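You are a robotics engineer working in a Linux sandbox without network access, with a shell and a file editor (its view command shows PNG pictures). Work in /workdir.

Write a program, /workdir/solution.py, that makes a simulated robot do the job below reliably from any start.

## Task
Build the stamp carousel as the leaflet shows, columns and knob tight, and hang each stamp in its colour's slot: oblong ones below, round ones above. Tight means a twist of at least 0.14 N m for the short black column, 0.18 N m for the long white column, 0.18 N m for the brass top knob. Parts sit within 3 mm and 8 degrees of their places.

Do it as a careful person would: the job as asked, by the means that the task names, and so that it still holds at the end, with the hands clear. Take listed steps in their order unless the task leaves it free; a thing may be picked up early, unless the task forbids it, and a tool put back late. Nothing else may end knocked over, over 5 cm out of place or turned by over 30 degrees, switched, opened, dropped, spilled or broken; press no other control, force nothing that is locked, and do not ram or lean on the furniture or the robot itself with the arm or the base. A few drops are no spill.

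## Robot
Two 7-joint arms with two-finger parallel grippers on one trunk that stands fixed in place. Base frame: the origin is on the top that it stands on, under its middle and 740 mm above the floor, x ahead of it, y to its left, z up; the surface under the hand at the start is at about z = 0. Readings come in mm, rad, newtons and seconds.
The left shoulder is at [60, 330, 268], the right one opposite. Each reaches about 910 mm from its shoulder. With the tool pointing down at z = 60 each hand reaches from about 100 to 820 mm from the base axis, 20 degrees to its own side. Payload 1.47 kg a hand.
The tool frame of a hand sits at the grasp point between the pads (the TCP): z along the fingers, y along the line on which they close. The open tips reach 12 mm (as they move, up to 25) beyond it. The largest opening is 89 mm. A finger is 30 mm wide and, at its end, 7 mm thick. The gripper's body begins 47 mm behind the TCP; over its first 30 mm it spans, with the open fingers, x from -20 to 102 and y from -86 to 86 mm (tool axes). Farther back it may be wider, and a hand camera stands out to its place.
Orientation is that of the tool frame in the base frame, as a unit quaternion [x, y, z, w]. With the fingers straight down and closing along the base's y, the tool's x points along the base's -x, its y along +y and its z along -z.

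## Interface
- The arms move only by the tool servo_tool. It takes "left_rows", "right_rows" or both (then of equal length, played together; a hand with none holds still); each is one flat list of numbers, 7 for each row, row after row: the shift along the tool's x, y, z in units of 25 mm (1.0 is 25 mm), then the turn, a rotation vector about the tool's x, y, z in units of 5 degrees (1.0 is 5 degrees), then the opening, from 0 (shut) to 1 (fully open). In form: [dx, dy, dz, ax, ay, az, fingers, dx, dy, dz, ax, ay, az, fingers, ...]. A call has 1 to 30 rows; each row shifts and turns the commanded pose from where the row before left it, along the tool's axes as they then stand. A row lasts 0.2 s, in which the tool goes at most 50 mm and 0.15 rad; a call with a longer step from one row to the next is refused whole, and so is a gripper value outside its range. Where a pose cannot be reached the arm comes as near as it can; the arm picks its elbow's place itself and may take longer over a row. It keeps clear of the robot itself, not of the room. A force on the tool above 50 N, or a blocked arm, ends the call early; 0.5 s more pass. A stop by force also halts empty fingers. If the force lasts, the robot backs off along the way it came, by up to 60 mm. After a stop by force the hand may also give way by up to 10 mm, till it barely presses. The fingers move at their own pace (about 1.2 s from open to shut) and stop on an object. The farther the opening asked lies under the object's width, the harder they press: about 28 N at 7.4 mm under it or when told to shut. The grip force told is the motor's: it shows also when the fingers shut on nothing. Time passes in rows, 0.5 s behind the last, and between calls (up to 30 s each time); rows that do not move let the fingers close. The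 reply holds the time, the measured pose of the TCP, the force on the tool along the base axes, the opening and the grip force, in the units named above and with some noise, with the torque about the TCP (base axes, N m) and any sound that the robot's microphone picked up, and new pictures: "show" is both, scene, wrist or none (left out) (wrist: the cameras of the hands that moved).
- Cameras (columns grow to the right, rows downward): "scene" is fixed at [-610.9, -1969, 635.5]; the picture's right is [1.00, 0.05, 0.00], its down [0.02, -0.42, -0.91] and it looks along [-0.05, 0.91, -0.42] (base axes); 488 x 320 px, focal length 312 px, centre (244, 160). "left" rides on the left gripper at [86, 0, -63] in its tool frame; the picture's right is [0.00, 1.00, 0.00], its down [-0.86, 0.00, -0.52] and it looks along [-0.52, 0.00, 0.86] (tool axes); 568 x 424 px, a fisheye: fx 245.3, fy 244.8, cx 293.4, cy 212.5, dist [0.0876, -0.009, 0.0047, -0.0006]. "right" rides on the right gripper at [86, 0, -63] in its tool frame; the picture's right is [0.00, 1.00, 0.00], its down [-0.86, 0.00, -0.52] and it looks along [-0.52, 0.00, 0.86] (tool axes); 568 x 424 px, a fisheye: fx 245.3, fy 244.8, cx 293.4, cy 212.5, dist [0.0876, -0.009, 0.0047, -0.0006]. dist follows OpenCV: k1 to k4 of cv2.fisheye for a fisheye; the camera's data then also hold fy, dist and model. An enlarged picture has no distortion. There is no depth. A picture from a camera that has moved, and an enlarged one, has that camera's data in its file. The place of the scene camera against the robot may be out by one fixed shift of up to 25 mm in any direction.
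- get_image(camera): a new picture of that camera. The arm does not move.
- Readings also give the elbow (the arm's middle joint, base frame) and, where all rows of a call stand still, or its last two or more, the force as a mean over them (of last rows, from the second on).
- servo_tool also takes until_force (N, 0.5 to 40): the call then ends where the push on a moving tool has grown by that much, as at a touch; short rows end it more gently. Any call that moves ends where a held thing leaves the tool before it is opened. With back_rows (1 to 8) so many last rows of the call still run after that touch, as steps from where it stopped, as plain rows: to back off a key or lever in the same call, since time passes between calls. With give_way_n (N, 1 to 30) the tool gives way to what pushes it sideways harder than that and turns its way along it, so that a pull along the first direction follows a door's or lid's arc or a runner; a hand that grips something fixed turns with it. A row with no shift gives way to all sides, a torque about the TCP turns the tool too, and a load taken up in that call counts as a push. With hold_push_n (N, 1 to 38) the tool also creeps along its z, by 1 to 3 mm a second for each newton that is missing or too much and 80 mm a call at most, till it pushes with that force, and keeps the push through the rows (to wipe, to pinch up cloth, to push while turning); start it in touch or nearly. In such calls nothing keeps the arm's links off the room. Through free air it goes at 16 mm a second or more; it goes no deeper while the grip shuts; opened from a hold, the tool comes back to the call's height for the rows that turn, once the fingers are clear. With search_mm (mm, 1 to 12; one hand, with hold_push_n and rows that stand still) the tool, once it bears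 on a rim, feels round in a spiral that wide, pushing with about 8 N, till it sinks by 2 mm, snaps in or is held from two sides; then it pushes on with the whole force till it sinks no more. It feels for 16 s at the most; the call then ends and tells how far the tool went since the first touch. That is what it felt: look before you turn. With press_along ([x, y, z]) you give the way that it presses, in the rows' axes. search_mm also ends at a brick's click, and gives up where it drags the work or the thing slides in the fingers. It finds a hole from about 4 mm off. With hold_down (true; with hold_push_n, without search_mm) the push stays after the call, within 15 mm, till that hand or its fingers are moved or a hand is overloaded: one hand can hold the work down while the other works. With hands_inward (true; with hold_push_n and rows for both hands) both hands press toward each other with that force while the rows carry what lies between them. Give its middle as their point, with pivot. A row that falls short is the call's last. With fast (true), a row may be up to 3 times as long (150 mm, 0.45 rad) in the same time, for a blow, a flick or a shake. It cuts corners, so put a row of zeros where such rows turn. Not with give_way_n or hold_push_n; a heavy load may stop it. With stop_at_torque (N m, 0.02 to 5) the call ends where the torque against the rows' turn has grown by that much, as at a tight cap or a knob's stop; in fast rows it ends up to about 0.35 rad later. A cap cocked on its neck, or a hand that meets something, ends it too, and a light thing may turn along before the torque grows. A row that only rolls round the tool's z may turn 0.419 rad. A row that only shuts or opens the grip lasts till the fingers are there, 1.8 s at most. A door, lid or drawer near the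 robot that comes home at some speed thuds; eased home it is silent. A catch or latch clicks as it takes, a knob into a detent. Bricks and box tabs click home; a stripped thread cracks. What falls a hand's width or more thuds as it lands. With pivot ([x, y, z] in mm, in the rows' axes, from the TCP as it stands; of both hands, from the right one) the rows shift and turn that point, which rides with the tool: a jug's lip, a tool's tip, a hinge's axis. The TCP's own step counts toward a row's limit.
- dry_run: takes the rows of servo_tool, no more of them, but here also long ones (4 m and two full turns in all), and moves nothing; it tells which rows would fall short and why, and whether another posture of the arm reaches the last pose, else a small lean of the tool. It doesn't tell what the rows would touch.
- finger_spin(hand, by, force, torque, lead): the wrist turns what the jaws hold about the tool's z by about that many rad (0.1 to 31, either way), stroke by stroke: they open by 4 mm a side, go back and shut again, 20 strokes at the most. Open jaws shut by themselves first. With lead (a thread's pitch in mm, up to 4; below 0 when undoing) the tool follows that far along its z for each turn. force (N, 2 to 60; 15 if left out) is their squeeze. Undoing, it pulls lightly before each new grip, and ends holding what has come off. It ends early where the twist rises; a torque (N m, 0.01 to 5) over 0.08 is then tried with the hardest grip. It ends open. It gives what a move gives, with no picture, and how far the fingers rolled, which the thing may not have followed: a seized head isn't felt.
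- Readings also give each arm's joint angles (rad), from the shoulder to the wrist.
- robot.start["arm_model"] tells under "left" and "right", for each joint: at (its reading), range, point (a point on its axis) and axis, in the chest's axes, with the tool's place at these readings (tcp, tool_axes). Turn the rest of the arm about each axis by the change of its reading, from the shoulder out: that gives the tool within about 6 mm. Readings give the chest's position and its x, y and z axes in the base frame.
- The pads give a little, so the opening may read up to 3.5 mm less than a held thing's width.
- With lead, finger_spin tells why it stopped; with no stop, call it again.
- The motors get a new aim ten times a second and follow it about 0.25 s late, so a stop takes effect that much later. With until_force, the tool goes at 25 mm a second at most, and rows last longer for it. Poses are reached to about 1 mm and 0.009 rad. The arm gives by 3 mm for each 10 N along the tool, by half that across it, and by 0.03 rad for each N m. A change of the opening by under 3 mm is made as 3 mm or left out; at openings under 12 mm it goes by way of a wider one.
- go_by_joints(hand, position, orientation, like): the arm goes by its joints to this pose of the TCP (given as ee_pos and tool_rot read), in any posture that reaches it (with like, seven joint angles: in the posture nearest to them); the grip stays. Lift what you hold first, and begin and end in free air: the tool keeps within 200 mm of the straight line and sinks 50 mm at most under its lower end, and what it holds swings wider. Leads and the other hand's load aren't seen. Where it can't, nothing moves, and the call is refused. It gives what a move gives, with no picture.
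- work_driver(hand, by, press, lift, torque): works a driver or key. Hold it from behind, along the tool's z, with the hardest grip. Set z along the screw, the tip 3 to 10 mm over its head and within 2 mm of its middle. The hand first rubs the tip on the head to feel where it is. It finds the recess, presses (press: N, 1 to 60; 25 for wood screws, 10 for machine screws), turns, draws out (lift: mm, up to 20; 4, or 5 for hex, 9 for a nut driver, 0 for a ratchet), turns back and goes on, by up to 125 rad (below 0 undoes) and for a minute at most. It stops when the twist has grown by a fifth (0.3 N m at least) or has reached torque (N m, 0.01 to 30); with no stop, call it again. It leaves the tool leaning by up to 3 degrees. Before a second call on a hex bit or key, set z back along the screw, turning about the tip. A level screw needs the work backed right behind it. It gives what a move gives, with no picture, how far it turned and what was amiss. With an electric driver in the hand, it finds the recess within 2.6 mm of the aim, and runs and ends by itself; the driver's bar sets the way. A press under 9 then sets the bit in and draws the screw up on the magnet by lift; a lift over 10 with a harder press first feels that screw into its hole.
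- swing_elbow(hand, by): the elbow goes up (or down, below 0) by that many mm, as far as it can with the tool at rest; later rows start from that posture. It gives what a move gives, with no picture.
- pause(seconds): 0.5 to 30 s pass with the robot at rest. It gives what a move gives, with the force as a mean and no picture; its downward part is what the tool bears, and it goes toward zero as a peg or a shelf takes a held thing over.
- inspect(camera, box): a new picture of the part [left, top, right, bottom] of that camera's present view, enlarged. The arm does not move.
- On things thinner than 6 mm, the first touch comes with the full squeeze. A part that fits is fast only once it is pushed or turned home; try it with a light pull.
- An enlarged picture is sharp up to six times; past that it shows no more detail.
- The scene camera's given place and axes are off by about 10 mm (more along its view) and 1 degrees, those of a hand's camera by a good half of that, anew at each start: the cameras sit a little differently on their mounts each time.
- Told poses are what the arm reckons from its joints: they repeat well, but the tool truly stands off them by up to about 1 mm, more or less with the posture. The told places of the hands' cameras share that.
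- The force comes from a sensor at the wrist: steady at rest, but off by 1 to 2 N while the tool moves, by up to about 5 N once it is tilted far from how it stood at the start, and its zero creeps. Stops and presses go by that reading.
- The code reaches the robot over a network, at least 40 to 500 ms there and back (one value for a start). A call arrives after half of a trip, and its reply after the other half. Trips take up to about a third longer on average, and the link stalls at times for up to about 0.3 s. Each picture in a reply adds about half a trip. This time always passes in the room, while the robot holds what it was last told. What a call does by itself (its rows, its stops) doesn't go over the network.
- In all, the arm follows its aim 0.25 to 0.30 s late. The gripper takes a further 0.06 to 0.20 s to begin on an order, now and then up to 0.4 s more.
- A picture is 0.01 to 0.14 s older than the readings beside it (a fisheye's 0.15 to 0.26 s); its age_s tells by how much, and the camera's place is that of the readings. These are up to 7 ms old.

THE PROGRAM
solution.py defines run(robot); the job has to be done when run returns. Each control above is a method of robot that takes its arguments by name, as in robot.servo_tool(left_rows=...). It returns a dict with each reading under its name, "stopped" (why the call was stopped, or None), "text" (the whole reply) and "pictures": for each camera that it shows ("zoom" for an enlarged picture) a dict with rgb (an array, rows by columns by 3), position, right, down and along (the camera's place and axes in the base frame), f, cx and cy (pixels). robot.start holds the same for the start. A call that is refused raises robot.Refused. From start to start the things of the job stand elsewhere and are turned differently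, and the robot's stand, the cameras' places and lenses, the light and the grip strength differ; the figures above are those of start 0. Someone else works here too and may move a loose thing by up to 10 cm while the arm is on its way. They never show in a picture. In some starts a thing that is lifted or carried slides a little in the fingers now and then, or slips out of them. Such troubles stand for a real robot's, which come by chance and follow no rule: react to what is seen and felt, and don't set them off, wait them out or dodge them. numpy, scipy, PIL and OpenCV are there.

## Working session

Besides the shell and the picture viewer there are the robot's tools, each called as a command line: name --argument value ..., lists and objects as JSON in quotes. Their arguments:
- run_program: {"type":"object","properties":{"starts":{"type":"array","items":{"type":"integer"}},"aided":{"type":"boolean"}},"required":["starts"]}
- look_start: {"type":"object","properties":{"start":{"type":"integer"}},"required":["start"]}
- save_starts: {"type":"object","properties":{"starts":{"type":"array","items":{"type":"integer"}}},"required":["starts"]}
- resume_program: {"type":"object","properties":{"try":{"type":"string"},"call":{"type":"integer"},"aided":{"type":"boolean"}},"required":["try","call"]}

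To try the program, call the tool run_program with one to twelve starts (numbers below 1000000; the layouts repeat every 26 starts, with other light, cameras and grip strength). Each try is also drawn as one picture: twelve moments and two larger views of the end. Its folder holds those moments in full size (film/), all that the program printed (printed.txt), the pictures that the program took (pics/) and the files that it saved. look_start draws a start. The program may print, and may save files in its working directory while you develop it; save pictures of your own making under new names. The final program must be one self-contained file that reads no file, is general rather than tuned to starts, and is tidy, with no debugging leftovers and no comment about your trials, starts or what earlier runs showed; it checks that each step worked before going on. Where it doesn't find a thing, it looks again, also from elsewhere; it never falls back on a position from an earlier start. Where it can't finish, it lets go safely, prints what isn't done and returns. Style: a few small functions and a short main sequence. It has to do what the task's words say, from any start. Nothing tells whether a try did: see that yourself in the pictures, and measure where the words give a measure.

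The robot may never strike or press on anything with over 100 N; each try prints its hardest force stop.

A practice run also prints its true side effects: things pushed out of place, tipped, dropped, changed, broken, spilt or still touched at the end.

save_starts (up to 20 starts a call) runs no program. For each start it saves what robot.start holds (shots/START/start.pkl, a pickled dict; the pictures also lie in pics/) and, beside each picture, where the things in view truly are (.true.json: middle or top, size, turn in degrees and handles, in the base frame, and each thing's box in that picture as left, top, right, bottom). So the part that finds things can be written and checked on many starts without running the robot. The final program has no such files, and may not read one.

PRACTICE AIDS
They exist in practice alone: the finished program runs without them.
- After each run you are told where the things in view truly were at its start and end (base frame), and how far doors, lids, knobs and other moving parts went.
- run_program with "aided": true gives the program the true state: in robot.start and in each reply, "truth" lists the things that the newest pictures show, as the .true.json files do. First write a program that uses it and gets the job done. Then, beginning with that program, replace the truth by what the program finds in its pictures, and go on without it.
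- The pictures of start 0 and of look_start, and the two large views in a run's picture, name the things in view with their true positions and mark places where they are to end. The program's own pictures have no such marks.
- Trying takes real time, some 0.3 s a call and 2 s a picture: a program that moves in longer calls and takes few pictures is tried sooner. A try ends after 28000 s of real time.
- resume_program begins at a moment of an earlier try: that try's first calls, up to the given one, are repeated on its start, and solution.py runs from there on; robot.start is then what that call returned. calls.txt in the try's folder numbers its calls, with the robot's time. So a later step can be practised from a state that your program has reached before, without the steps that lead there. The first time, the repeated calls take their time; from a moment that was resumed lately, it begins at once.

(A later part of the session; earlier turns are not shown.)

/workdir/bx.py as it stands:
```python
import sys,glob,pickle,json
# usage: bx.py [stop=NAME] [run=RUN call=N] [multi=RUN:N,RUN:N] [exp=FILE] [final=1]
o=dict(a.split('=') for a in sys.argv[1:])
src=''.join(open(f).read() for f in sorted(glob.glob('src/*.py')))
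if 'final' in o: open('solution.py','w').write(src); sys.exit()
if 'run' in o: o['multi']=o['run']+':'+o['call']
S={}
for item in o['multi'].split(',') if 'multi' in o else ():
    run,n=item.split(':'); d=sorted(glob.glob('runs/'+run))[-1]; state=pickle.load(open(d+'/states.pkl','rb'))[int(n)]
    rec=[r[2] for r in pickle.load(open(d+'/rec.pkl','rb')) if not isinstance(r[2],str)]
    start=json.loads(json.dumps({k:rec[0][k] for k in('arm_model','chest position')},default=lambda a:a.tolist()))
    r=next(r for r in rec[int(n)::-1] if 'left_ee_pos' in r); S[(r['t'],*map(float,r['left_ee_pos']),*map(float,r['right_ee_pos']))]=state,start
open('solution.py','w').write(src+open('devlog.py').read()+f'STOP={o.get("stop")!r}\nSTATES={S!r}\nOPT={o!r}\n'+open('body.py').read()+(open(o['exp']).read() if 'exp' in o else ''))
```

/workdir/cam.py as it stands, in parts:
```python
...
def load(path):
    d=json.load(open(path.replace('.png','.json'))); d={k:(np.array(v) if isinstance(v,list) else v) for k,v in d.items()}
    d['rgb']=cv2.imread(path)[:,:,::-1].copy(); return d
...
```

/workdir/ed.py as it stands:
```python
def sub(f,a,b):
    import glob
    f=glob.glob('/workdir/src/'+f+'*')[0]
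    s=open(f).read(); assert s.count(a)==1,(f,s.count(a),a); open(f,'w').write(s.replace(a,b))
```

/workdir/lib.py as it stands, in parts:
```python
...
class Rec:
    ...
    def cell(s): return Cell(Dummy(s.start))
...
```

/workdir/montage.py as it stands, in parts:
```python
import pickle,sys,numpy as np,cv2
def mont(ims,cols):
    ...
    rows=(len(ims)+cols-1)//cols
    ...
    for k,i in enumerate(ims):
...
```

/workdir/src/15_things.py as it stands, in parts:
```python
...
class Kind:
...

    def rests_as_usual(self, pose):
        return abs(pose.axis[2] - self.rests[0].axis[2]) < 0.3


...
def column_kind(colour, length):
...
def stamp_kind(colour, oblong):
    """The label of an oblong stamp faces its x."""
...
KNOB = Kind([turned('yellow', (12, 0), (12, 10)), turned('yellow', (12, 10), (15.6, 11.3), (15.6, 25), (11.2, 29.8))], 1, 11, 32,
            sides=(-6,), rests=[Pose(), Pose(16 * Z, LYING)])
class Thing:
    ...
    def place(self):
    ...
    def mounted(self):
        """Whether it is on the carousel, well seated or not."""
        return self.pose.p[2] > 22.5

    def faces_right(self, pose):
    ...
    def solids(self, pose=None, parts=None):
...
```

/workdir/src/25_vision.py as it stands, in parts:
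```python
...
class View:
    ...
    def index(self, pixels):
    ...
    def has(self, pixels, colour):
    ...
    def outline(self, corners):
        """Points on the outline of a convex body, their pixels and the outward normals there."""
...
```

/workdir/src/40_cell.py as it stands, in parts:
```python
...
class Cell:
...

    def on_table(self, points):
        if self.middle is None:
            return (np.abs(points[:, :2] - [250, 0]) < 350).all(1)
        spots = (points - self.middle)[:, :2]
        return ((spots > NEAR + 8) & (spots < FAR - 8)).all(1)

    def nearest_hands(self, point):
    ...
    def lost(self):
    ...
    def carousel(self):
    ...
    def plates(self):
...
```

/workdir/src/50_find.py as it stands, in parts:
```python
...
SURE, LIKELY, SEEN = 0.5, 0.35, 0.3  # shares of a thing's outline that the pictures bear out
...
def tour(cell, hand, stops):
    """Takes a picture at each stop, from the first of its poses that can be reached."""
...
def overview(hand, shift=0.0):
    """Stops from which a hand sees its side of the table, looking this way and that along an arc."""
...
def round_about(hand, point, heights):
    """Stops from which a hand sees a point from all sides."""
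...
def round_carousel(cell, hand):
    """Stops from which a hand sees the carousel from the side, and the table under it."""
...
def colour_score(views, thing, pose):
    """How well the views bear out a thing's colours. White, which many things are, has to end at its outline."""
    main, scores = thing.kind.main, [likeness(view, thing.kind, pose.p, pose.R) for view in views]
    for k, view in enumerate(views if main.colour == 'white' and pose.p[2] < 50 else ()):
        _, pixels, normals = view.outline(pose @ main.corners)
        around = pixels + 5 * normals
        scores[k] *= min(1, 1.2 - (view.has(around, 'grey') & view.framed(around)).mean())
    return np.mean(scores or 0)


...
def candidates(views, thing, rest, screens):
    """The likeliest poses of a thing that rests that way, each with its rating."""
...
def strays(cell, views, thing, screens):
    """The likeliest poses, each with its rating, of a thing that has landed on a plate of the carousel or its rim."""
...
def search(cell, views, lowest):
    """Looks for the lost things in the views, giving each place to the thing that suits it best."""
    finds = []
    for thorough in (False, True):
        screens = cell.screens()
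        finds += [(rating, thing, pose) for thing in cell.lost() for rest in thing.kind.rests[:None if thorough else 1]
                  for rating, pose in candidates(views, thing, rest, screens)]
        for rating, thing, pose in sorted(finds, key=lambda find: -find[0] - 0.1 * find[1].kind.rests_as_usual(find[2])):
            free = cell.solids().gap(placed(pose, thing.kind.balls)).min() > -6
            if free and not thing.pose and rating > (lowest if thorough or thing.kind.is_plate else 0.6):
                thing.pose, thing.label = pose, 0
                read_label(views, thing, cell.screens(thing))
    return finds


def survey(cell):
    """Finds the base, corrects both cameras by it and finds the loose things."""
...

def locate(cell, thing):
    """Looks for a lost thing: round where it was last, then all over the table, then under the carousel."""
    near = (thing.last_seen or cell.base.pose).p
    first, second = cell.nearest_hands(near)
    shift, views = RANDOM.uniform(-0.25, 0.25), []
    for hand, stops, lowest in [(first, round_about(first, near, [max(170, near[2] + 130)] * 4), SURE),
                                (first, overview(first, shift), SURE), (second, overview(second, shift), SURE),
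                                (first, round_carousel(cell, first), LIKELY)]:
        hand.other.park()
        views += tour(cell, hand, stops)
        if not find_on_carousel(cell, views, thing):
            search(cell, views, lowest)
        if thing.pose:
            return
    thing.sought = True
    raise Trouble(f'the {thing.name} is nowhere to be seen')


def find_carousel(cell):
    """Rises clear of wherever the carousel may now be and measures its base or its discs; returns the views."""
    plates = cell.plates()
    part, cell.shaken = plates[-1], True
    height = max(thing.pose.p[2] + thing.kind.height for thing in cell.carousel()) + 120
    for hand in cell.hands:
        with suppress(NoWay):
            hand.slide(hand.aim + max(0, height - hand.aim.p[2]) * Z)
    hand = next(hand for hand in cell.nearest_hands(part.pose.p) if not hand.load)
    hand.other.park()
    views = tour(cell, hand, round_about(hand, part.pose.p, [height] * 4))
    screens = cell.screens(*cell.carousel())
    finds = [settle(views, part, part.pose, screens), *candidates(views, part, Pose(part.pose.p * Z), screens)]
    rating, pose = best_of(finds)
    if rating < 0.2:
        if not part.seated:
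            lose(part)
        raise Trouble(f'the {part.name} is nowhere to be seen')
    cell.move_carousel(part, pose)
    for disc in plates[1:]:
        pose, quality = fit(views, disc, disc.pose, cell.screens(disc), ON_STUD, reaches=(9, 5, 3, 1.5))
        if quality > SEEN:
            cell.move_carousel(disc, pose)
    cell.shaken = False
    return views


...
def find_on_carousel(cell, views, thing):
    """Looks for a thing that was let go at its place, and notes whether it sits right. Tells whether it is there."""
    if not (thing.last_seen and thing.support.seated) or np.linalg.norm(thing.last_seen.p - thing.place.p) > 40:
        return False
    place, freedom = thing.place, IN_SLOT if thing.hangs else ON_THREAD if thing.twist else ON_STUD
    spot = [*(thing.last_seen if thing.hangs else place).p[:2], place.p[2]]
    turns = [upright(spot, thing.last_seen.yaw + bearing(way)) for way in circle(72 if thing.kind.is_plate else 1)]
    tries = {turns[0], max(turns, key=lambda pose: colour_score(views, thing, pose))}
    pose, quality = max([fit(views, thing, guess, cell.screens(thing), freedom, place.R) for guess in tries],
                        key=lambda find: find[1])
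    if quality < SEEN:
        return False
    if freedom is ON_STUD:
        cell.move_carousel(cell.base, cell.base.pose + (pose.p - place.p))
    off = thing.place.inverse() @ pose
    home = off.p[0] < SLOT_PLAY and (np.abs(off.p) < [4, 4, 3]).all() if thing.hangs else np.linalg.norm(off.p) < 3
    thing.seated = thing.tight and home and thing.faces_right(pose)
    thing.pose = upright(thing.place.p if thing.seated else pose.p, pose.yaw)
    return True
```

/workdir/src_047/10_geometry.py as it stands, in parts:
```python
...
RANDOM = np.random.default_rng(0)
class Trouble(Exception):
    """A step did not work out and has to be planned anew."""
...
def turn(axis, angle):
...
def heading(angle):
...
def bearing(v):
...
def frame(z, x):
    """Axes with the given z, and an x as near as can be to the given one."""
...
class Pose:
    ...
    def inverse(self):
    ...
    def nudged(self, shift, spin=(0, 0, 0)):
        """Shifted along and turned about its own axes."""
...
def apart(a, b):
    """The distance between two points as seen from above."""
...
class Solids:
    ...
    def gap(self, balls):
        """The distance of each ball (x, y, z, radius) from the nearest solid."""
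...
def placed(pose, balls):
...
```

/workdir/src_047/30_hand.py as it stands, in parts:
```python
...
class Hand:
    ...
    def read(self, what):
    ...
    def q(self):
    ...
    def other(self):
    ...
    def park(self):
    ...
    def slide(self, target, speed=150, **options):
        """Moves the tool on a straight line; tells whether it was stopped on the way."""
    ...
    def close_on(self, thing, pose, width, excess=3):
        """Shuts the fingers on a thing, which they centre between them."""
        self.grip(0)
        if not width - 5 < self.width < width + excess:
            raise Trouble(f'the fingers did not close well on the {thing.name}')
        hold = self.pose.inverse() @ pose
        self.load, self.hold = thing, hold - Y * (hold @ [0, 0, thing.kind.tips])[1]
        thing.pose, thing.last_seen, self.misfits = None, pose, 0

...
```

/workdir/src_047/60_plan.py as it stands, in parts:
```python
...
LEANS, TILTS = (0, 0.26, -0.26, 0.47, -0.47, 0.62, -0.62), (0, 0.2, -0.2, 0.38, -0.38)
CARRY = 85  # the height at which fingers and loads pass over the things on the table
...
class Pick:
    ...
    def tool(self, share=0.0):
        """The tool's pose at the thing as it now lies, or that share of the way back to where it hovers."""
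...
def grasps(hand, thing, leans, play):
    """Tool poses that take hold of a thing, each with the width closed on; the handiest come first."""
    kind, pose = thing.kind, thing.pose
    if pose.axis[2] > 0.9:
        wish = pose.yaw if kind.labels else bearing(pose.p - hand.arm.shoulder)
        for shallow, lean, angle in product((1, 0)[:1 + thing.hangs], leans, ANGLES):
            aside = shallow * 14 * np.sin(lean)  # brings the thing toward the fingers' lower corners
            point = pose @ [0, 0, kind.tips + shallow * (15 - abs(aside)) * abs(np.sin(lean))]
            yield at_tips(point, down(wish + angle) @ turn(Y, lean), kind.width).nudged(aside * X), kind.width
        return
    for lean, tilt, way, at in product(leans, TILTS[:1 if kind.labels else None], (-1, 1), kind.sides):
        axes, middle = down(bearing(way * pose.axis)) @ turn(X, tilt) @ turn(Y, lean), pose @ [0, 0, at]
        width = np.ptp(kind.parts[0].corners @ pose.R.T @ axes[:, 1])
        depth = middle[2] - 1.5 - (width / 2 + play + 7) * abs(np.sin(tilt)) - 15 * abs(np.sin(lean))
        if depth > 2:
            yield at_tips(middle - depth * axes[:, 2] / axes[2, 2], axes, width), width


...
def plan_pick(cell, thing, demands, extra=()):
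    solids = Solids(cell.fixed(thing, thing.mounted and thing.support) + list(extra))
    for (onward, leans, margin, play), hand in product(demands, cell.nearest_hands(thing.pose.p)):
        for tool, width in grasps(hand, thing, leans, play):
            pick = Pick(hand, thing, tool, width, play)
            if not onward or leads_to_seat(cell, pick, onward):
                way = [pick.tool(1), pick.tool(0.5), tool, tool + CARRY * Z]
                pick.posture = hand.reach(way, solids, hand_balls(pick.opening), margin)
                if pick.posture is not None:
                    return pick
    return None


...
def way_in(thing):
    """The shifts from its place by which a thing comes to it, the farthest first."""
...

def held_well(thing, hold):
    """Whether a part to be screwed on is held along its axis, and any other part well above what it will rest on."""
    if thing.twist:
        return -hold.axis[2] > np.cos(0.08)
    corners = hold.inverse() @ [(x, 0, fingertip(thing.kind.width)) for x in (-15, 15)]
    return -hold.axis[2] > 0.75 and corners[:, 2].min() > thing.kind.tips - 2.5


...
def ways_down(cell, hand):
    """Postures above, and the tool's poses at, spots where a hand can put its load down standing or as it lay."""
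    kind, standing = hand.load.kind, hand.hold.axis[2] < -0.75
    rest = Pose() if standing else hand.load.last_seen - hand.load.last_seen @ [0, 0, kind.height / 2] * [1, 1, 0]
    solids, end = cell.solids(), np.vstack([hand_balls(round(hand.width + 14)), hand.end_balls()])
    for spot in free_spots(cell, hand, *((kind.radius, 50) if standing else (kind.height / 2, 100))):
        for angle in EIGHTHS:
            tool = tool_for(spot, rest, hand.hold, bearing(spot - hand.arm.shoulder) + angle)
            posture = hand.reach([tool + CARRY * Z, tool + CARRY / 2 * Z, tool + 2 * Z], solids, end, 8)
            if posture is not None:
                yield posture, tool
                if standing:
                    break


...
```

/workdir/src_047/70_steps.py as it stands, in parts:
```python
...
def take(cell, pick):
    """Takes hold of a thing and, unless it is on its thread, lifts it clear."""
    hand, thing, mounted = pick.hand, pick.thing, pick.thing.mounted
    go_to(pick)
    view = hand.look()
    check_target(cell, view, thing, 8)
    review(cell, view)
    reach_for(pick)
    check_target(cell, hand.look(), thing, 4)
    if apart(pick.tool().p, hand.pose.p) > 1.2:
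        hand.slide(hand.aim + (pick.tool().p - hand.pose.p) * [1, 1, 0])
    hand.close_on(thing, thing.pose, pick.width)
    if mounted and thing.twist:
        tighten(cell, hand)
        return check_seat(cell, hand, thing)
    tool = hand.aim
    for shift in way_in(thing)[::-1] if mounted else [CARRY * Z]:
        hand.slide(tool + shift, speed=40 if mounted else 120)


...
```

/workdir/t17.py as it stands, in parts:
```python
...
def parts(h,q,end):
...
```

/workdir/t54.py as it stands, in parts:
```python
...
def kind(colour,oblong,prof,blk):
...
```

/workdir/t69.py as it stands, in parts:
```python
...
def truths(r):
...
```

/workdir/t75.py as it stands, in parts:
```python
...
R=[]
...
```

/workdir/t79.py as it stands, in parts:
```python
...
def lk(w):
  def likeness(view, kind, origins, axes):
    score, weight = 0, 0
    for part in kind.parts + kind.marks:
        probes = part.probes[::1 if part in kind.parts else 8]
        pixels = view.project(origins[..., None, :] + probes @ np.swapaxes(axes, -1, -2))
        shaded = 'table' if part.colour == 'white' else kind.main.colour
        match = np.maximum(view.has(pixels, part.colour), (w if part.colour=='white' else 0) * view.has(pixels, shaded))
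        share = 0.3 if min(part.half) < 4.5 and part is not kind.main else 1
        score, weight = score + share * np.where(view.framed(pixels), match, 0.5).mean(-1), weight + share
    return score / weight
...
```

```bash
cd /workdir; python3 - <<'E'
from ed import sub
sub('15','''        """Whether it is on the carousel, well seated or not."""
        return self.pose.p[2] > 22.5
''','''        """Whether it is at its place on the carousel, well seated or not."""
        return bool(self.support and self.support.pose) and np.linalg.norm(self.pose.p - self.place.p) < 25
''')
sub('15','''    def rests_as_usual(self, pose):''','''    def lowest(self, pose):
        return min((pose @ part.corners)[:, 2].min() for part in self.parts)

    def rests_as_usual(self, pose):''')
sub('25','''        shaded = 'table' if part.colour == 'white' else kind.main.colour
        match = np.maximum(view.has(pixels, part.colour), 0.4 * view.has(pixels, shaded))
''','''        shaded, credit = ('table', 0.7 if kind.faint else 0.4) if part.colour == 'white' else (kind.main.colour, 0.4)
        match = np.maximum(view.has(pixels, part.colour), credit * view.has(pixels, shaded))
''')
sub('50','''    """How well the views bear out a thing's colours. White, which many things are, has to end at its outline."""
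    main, scores = thing.kind.main, [likeness(view, thing.kind, pose.p, pose.R) for view in views]
    for k, view in enumerate(views if main.colour == 'white' and pose.p[2] < 50 else ()):
        _, pixels, normals = view.outline(pose @ main.corners)
''','''    """How well the views bear out a thing's colours. On the table, white has to end at a white thing's outline."""
    body, scores = thing.kind.parts[0], [likeness(view, thing.kind, pose.p, pose.R) for view in views]
    for k, view in enumerate(views if body.colour == 'white' and pose.p[2] < 50 else ()):
        _, pixels, normals = view.outline(pose @ body.corners)
''')
sub('50','''    """Looks for the lost things in the views, giving each place to the thing that suits it best."""
    finds = []
    for thorough in (False, True):
        screens = cell.screens()
        finds += [(rating, thing, pose) for thing in cell.lost() for rest in thing.kind.rests[:None if thorough else 1]
                  for rating, pose in candidates(views, thing, rest, screens)]
        for rating, thing, pose in sorted(finds, key=lambda find: -find[0] - 0.1 * find[1].kind.rests_as_usual(find[2])):
            free = cell.solids().gap(placed(pose, thing.kind.balls)).min() > -6
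            if free and not thing.pose and rating > (lowest if thorough or thing.kind.is_plate else 0.6):
''','''    """Looks for the lost things in the views, giving each place to the thing that suits it best.
    Returns all finds as (rating, thing, pose), the best first."""
    finds = []
    for thorough in (False, True):
        screens = cell.screens()
        for thing in cell.lost():
            found = [find for rest in thing.kind.rests[:None if thorough else 1]
                     for find in candidates(views, thing, rest, screens)]
            found += strays(cell, views, thing, screens) if thorough and thing.last_seen else []
            finds += [(rating, thing, pose) for rating, pose in found]
        finds.sort(key=lambda find: -find[0] - 0.1 * find[1].kind.rests_as_usual(find[2]))
        for rating, thing, pose in finds:
            good = rating > (lowest if thorough or thing.kind.is_plate else 0.6)
            if good and not thing.pose and cell.has_room(thing, pose):
''')
sub('40','''    def on_table(self''','''    def has_room(self, thing, pose):
        return self.solids().gap(placed(pose, thing.kind.balls)).min() > -6

    def on_table(self''')
s=open('src/50_find.py').read()
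a=s.index('def locate('); b=s.index('def find_carousel(')
s=s[:a]+'''def locate(cell, thing):
    """Looks for a lost thing: round where it was last, then all over the table, then under the carousel.
    A doubtful find is looked at from close by."""
    near, shift, views, tried = (thing.last_seen or cell.base.pose).p, RANDOM.uniform(-0.25, 0.25), [], []
    first, second = cell.nearest_hands(near)

    def look_from(hand, stops, lowest):
        hand.other.park()
        views.extend(tour(cell, hand, stops))
        finds = [] if find_on_carousel(cell, views, thing) else search(cell, views, lowest)
        return [pose.p for rating, other, pose in finds if other is thing and rating > 0.24 and not thing.pose
                and cell.has_room(thing, pose) and all(apart(pose.p, spot) > 30 for spot in tried)]

    for hand, stops in [(first, round_about(first, near, [max(170, near[2] + 130)] * 4)),
                        (first, round_carousel(cell, first)),
                        (first, overview(first, shift)), (second, overview(second, shift))]:
        for spot in look_from(hand, stops, SURE)[:1]:
            tried.append(spot)
            closest = cell.nearest_hands(spot)[0]
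            look_from(closest, round_about(closest, spot, [spot[2] + 130] * 4), LIKELY)
        if thing.pose:
            return
    thing.sought = True
    raise Trouble(f'the {thing.name} is nowhere to be seen')


'''.replace('then all over the table, then under the carousel','then round the carousel, then all over the table')+s[b:]
open('src/50_find.py','w').write(s)
sub('50','np.linalg.norm(thing.last_seen.p - thing.place.p) > 40:','apart(thing.last_seen.p, thing.place.p) > 40:')
sub('30','''        """Shuts the fingers on a thing, which they centre between them."""''','''        """Shuts the fingers on a thing, which they centre and square up between them."""''')
sub('30','''        hold = self.pose.inverse() @ pose
        self.load, self.hold = thing, hold - Y * (hold @ [0, 0, thing.kind.tips])[1]
''','''        hold, level = self.pose.inverse() @ pose, thing.kind.tips * Z
        self.load = thing
        self.hold = Pose(hold @ level * [1, 0, 1], frame(hold.axis * [1, 0, 1], hold.R[:, 0])).nudged(-level)
''')
sub('60','''    for lean, tilt, way, at in product(leans, TILTS''','''    floor = kind.lowest(pose) + 2.5 if kind.lowest(pose) > 5 else 0  # the fingertips keep farther off the carousel
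    for lean, tilt, way, at in product(leans, TILTS''')
sub('60','''        depth = middle[2] - 1.5 -''','''        depth = middle[2] - floor - 1.5 -''')
sub('60','''way = [pick.tool(1), pick.tool(0.5), tool, tool + CARRY * Z]''','''way = [pick.tool(1), pick.tool(0.5), tool, *(tool + shift for shift in way_out(cell, thing))]''')
sub('60','''def held_well(''','''def way_out(cell, thing):
    """The shifts by which a thing is lifted clear: off its seat, out from under a disc, or just straight up."""
    if thing.mounted:
        return way_in(thing)[::-1]
    balls, axis = placed(thing.pose, thing.kind.balls), cell.base.pose.p
    cover = max([plate.kind.radius for plate in cell.plates() if plate.pose.p[2] > balls[:, 2].max()], default=-np.inf)
    under = cover + 6 - (cdist(balls[:, :2], [axis[:2]])[:, 0] - balls[:, 3]).min()
    out = max(under, 0) * heading(bearing(balls[:, :3].mean(0) - axis))
    return [4 * Z, 4 * Z + out, CARRY * Z + out] if under > 0 else [CARRY * Z]


def held_well(''')
sub('70','''    hand, thing, mounted = pick.hand, pick.thing, pick.thing.mounted
''','''    hand, thing = pick.hand, pick.thing
''')
sub('70','''    hand.close_on(thing, thing.pose, pick.width)
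    if mounted and thing.twist:''','''    mounted, way = thing.mounted, way_out(cell, thing)
    hand.close_on(thing, thing.pose, pick.width)
    if mounted and thing.twist:''')
sub('70','''    for shift in way_in(thing)[::-1] if mounted else [CARRY * Z]:
        hand.slide(tool + shift, speed=40 if mounted else 120)''','''    for shift in way:
        hand.slide(tool + shift, speed=40 if len(way) > 1 else 120)''')
sub('60','''    rest = Pose() if standing else hand.load.last_seen - hand.load.last_seen @ [0, 0, kind.height / 2] * [1, 1, 0]
''','''    lay = hand.load.last_seen
    rest = Pose() if standing else lay - [*(lay @ [0, 0, kind.height / 2])[:2], kind.lowest(lay)]
''')
E
grep -n "mounted" src/*.py; python3 - <<'E'
from lib import *
for k in (column_kind('black',62),stamp_kind('red',1),stamp_kind('red',0),KNOB): print([round(k.lowest(r),1) for r in k.rests])
E
```

```text
src/15_things.py:121:    def mounted(self):
src/40_cell.py:80:        return [thing for thing in self.things if thing.seated or thing.pose and thing.mounted]
src/60_plan.py:70:    solids = Solids(cell.fixed(thing, thing.mounted and thing.support) + list(extra))
src/60_plan.py:85:    if thing.mounted or distance > 220:
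src/60_plan.py:94:    others = sorted([other for other in cell.loose() if other is not thing and not other.mounted],
src/60_plan.py:127:    if thing.mounted:
src/70_steps.py:48:    mounted, way = thing.mounted, way_out(cell, thing)
src/70_steps.py:50:    if mounted and thing.twist:
[np.float64(-0.1), np.float64(0.0)]
[np.float64(2.3), np.float64(-1.0), np.float64(-2.4)]
[np.float64(0.0), np.float64(-0.7)]
[np.float64(0.0), np.float64(0.4)]
```

```bash
cd /workdir; python3 - <<'E'
from lib import *
from t69 import truths
for run in('047_start88','046_start83'):
    T=truths(Rec(run)); print({(tuple(q['centre'])[2],q['tilt']) for k in T for n,q in T[k].items() if 'oblong' in n and q['tilt']>45})
E
timeout 500 python3 t12.py 3 2>&1 | tail -3 | cut -c1-200; python3 bx.py exp=drop.py drop=column,knob times=3 "stop=red oblong stamp"
```

```text
{(17.0, 103), (175.0, 58), (101.0, 104)}
set()
3 OK  86 457 18s Lshbl/l11/p6 Lbrkn DOWN Ryero DOWN Lladi/l15/p6 Ryeob/p6
```

```bash
cd /workdir; python3 - <<'E'
from ed import sub
sub('15','Pose(21 * Z, turn(Y, 0.2) @ frame(X, Y))','Pose(23.5 * Z, turn(Y, 0.23) @ frame(X, Y))')
E
python3 bx.py exp=drop.py drop=column,knob times=3 "stop=red oblong stamp"
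```

```text
(no output)
```

run_program --starts '[95,97,98,99]' --aided true

```text
start 95: the program ran to its end; ended at 629 s after 263 calls; force stops 0; side effects: none; picture: runs/050_start95/film.png
truly, at the start (base frame, mm): large slotted disc middle [298.0, 436.0, 8.0], turned -111.0 degrees; red oblong stamp middle [262.0, -185.0, 33.0], turned -17.0 degrees; orange oblong stamp middle [454.0, -71.0, 33.0], turned 0.0 degrees; yellow oblong stamp middle [180.0, 175.0, 33.0], turned -164.0 degrees; green oblong stamp middle [141.0, -26.0, 33.0], turned 58.0 degrees; teal oblong stamp middle [296.0, 241.0, 33.0], turned 37.0 degrees; blue oblong stamp middle [410.0, -13.0, 33.0], turned -11.0 degrees; purple oblong stamp middle [350.0, -132.0, 33.0], turned 168.0 degrees; black oblong stamp middle [225.0, -388.0, 33.0], turned -72.0 degrees; small slotted disc middle [613.0, 552.0, 8.0], turned -80.0 degrees; red round stamp middle [432.0, -377.0, 33.0], turned -30.0 degrees; white round stamp middle [439.0, 156.0, 33.0], turned 8.0 degrees; green round stamp middle [200.0, -70.0, 33.0], turned -55.0 degrees; yellow round stamp middle [387.0, -80.0, 33.0], turned 158.0 degrees; blue round stamp middle [383.0, -276.0, 33.0], turned -103.0 degrees; black round stamp middle [175.0, -245.0, 33.0], turned 136.0 degrees
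truly, at the end (base frame, mm): large slotted disc middle [319.0, 112.0, 94.0], turned -90.0 degrees; red oblong stamp middle [262.0, -185.0, 33.0], turned -17.0 degrees; orange oblong stamp middle [454.0, -71.0, 33.0], turned 0.0 degrees; yellow oblong stamp middle [180.0, 175.0, 33.0], turned -164.0 degrees; green oblong stamp middle [141.0, -26.0, 33.0], turned 58.0 degrees; teal oblong stamp middle [442.0, -162.0, 33.0], turned 38.0 degrees; blue oblong stamp middle [410.0, -13.0, 33.0], turned -11.0 degrees; purple oblong stamp middle [350.0, -132.0, 33.0], turned 168.0 degrees; black oblong stamp middle [225.0, -388.0, 33.0], turned -72.0 degrees; small slotted disc middle [613.0, 552.0, 8.0], turned -80.0 degrees; red round stamp middle [432.0, -377.0, 33.0], turned -30.0 degrees; white round stamp middle [343.0, -213.0, 33.0], turned -30.0 degrees; green round stamp middle [200.0, -70.0, 33.0], turned -55.0 degrees; yellow round stamp middle [387.0, -80.0, 33.0], turned 158.0 degrees; blue round stamp middle [383.0, -276.0, 33.0], turned -103.0 degrees; black round stamp middle [175.0, -245.0, 33.0], turned 136.0 degrees
[83] Trying again: the short black column slipped out of the fingers.
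[217] Trying again: the long white column slipped out of the fingers.

start 97: the program ran to its end; ended at 819 s after 345 calls; force stops 0; side effects: none; picture: runs/050_start97/film.png
truly, at the start (base frame, mm): large slotted disc middle [320.0, 341.0, 8.0], turned -88.0 degrees; red oblong stamp middle [400.0, -101.0, 33.0], turned -117.0 degrees; orange oblong stamp middle [449.0, -215.0, 33.0], turned -160.0 degrees; yellow oblong stamp middle [259.0, -413.0, 33.0], turned -95.0 degrees; green oblong stamp middle [170.0, 2.0, 33.0], turned 25.0 degrees; teal oblong stamp middle [229.0, -203.0, 33.0], turned -117.0 degrees; blue oblong stamp middle [438.0, 148.0, 33.0], turned 174.0 degrees; purple oblong stamp middle [302.0, -136.0, 33.0], turned -70.0 degrees; black oblong stamp middle [348.0, -62.0, 33.0], turned 87.0 degrees; small slotted disc middle [590.0, 414.0, 8.0], turned -8.0 degrees; red round stamp middle [520.0, -265.0, 33.0], turned 124.0 degrees; white round stamp middle [405.0, -446.0, 33.0], turned 8.0 degrees; green round stamp middle [195.0, -263.0, 33.0], turned 150.0 degrees; yellow round stamp middle [210.0, -84.0, 33.0], turned -140.0 degrees; blue round stamp middle [267.0, -261.0, 33.0], turned 68.0 degrees; black round stamp middle [156.0, -146.0, 33.0], turned 90.0 degrees
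truly, at the end (base frame, mm): large slotted disc middle [318.0, 62.0, 94.0], turned -90.0 degrees; red oblong stamp middle [400.0, -101.0, 33.0], turned -117.0 degrees; orange oblong stamp middle [449.0, -215.0, 33.0], turned -160.0 degrees; yellow oblong stamp middle [259.0, -413.0, 33.0], turned -95.0 degrees; green oblong stamp middle [170.0, 2.0, 33.0], turned 25.0 degrees; teal oblong stamp middle [229.0, -203.0, 33.0], turned -117.0 degrees; blue oblong stamp middle [438.0, 148.0, 33.0], turned 174.0 degrees; purple oblong stamp middle [302.0, -136.0, 33.0], turned -70.0 degrees; black oblong stamp middle [342.0, -214.0, 33.0], turned 111.0 degrees; small slotted disc middle [590.0, 414.0, 8.0], turned -8.0 degrees; red round stamp middle [520.0, -265.0, 33.0], turned 124.0 degrees; white round stamp middle [405.0, -446.0, 33.0], turned 8.0 degrees; green round stamp middle [195.0, -263.0, 33.0], turned 150.0 degrees; yellow round stamp middle [210.0, -84.0, 33.0], turned -140.0 degrees; blue round stamp middle [267.0, -261.0, 33.0], turned 68.0 degrees; black round stamp middle [156.0, -146.0, 33.0], turned 90.0 degrees
truly, parts that move: first tall cupboard door turns from 0 (shut) to 90 (open) degrees: 0 at the start, 0 to 0 on the way, 0 at the end
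[86] Trying again: the short black column slipped out of the fingers.
TRUTH short black column r=35 z=58 tilt 4 found
[127] Trying again: the short black column slipped out of the fingers.
TRUTH short black column r=131 z=13 tilt 90 found
[184] Trying again: the short black column slipped out of the fingers.
TRUTH short black column r=2 z=72 tilt 0 found
[299] Trying again: the long white column slipped out of the fingers.
TRUTH long white column r=163 z=13 tilt 90 found

start 98: the program ran to its end; ended at 395 s after 266 calls; force stops 0; side effects: none; picture: runs/050_start98/film.png
truly, at the start (base frame, mm): large slotted disc middle [279.0, 484.0, 8.0], turned 25.0 degrees; red oblong stamp middle [428.0, -344.0, 33.0], turned 88.0 degrees; orange oblong stamp middle [259.0, -155.0, 33.0], turned 167.0 degrees; yellow oblong stamp middle [188.0, -376.0, 33.0], turned -25.0 degrees; green oblong stamp middle [285.0, -354.0, 33.0], turned 121.0 degrees; teal oblong stamp middle [428.0, 266.0, 33.0], turned 172.0 degrees; blue oblong stamp middle [262.0, -21.0, 33.0], turned -16.0 degrees; purple oblong stamp middle [488.0, 45.0, 33.0], turned -80.0 degrees; black oblong stamp middle [486.0, -110.0, 33.0], turned -88.0 degrees; small slotted disc middle [566.0, 468.0, 8.0], turned 139.0 degrees; red round stamp middle [361.0, -90.0, 33.0], turned 76.0 degrees; white round stamp middle [374.0, -163.0, 33.0], turned 152.0 degrees; green round stamp middle [397.0, -244.0, 33.0], turned 168.0 degrees; yellow round stamp middle [117.0, -58.0, 33.0], turned -106.0 degrees; blue round stamp middle [330.0, -26.0, 33.0], turned -39.0 degrees; black round stamp middle [319.0, -258.0, 33.0], turned 38.0 degrees
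truly, at the end (base frame, mm): large slotted disc middle [279.0, 484.0, 8.0], turned 25.0 degrees; red oblong stamp middle [428.0, -344.0, 33.0], turned 88.0 degrees; orange oblong stamp middle [259.0, -155.0, 33.0], turned 167.0 degrees; yellow oblong stamp middle [188.0, -376.0, 33.0], turned -25.0 degrees; green oblong stamp middle [285.0, -354.0, 33.0], turned 121.0 degrees; teal oblong stamp middle [428.0, 266.0, 33.0], turned 172.0 degrees; blue oblong stamp middle [262.0, -21.0, 33.0], turned -16.0 degrees; purple oblong stamp middle [488.0, 45.0, 33.0], turned -80.0 degrees; black oblong stamp middle [486.0, -110.0, 33.0], turned -88.0 degrees; small slotted disc middle [566.0, 468.0, 8.0], turned 139.0 degrees; red round stamp middle [361.0, -90.0, 33.0], turned 76.0 degrees; white round stamp middle [374.0, -163.0, 33.0], turned 152.0 degrees; green round stamp middle [397.0, -244.0, 33.0], turned 168.0 degrees; yellow round stamp middle [117.0, -58.0, 33.0], turned -106.0 degrees; blue round stamp middle [330.0, -26.0, 33.0], turned -39.0 degrees; black round stamp middle [319.0, -258.0, 33.0], turned 38.0 degrees
truly, parts that move: first tall cupboard door turns from 0 (shut) to 90 (open) degrees: 0 at the start, 0 to 0 on the way, 0 at the end
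[67] Trying again: the short black column is not where it was.
[93] Trying again: the short black column slipped out of the fingers.
TRUTH short black column r=59 z=28 tilt 102 found
[116] Trying again: the short black column is not where it was.
TRUTH short black column r=59 z=28 tilt 102 found
[137] Trying again: the short black column is not where it was.
TRUTH short black column r=59 z=28 tilt 102 found
[158] Trying again: the short black column is not where it was.
TRUTH short black column r=59 z=28 tilt 102 found
[179] Trying again: the short black column is not where it was.
TRUTH short black column r=59 z=28 tilt 102 found
[200] Trying again: the short black column is not where it was.
TRUTH short black column r=59 z=28 tilt 102 found
[221] Trying again: the short black column is not where it was.
TRUTH short black column r=59 z=28 tilt 102 found
[242] Trying again: the short black column is not where it was.
TRUTH short black column r=59 z=28 tilt 102 found
[263] Trying again: the short black column is not where it was.
[266] Not done: short black column, large disc, long white column, red oblong stamp, orange oblong stamp, yellow oblong stamp, green oblong stamp, teal oblong stamp, blue oblong stamp, purple oblong stamp, black oblong stamp, small disc, brass knob, red round stamp, white round stamp, green round stamp, yellow round stamp, blue round stamp, black round stamp

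start 99: the program ran to its end; ended at 854 s after 432 calls; force stops 0; side effects: none; picture: runs/050_start99/film.png
truly, at the start (base frame, mm): large slotted disc middle [253.0, 398.0, 8.0], turned -80.0 degrees; red oblong stamp middle [170.0, -176.0, 33.0], turned -68.0 degrees; orange oblong stamp middle [86.0, -160.0, 33.0], turned 31.0 degrees; yellow oblong stamp middle [324.0, -4.0, 33.0], turned 47.0 degrees; green oblong stamp middle [5.0, -229.0, 33.0], turned 46.0 degrees; teal oblong stamp middle [130.0, 66.0, 33.0], turned 141.0 degrees; blue oblong stamp middle [396.0, 187.0, 33.0], turned 125.0 degrees; purple oblong stamp middle [258.0, -243.0, 33.0], turned 24.0 degrees; black oblong stamp middle [519.0, -134.0, 33.0], turned -48.0 degrees; small slotted disc middle [541.0, 619.0, 8.0], turned 27.0 degrees; red round stamp middle [450.0, -23.0, 33.0], turned 70.0 degrees; white round stamp middle [394.0, 37.0, 33.0], turned -103.0 degrees; green round stamp middle [402.0, -180.0, 33.0], turned 148.0 degrees; yellow round stamp middle [377.0, -88.0, 33.0], turned -124.0 degrees; blue round stamp middle [243.0, 5.0, 33.0], turned -21.0 degrees; black round stamp middle [70.0, 49.0, 33.0], turned 92.0 degrees
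truly, at the end (base frame, mm): large slotted disc middle [253.0, 398.0, 8.0], turned -80.0 degrees; red oblong stamp middle [170.0, -176.0, 33.0], turned -68.0 degrees; orange oblong stamp middle [86.0, -160.0, 33.0], turned 31.0 degrees; yellow oblong stamp middle [324.0, -4.0, 33.0], turned 47.0 degrees; green oblong stamp middle [5.0, -229.0, 33.0], turned 46.0 degrees; teal oblong stamp middle [130.0, 66.0, 33.0], turned 141.0 degrees; blue oblong stamp middle [396.0, 187.0, 33.0], turned 125.0 degrees; purple oblong stamp middle [258.0, -243.0, 33.0], turned 24.0 degrees; black oblong stamp middle [519.0, -134.0, 33.0], turned -48.0 degrees; small slotted disc middle [541.0, 619.0, 8.0], turned 27.0 degrees; red round stamp middle [450.0, -23.0, 33.0], turned 70.0 degrees; white round stamp middle [355.0, -20.0, 12.0], turned -27.0 degrees; green round stamp middle [402.0, -180.0, 33.0], turned 148.0 degrees; yellow round stamp middle [377.0, -88.0, 33.0], turned -124.0 degrees; blue round stamp middle [243.0, 5.0, 33.0], turned -21.0 degrees; black round stamp middle [70.0, 49.0, 33.0], turned 92.0 degrees
[91] Trying again: the short black column is not where it was.
[116] Trying again: the short black column slipped out of the fingers.
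[195] Trying again: the short black column does not get tight.
[201] Trying again: the short black column is not where it was.
[220] Trying again: the short black column is not where it was.
[282] Trying again: the fingers touched something on their way to the short black column.
[287] Trying again: the short black column is not where it was.
[356] Trying again: the short black column slipped out of the fingers.
[403] Trying again: something is in the way of the short black column.
[409] Trying again: something is in the way of the short black column.
[415] Trying again: something is in the way of the short black column.
[422] Trying again: something is in the way of the short black column.
[432] Not done: short black column, large disc, long white column, red oblong stamp, orange oblong stamp, yellow oblong stamp, green oblong stamp, teal oblong stamp, blue oblong stamp, purple oblong stamp, black oblong stamp, small disc, brass knob, red round stamp, white round stamp, green round stamp, yellow round stamp, blue round stamp, black round stamp
```

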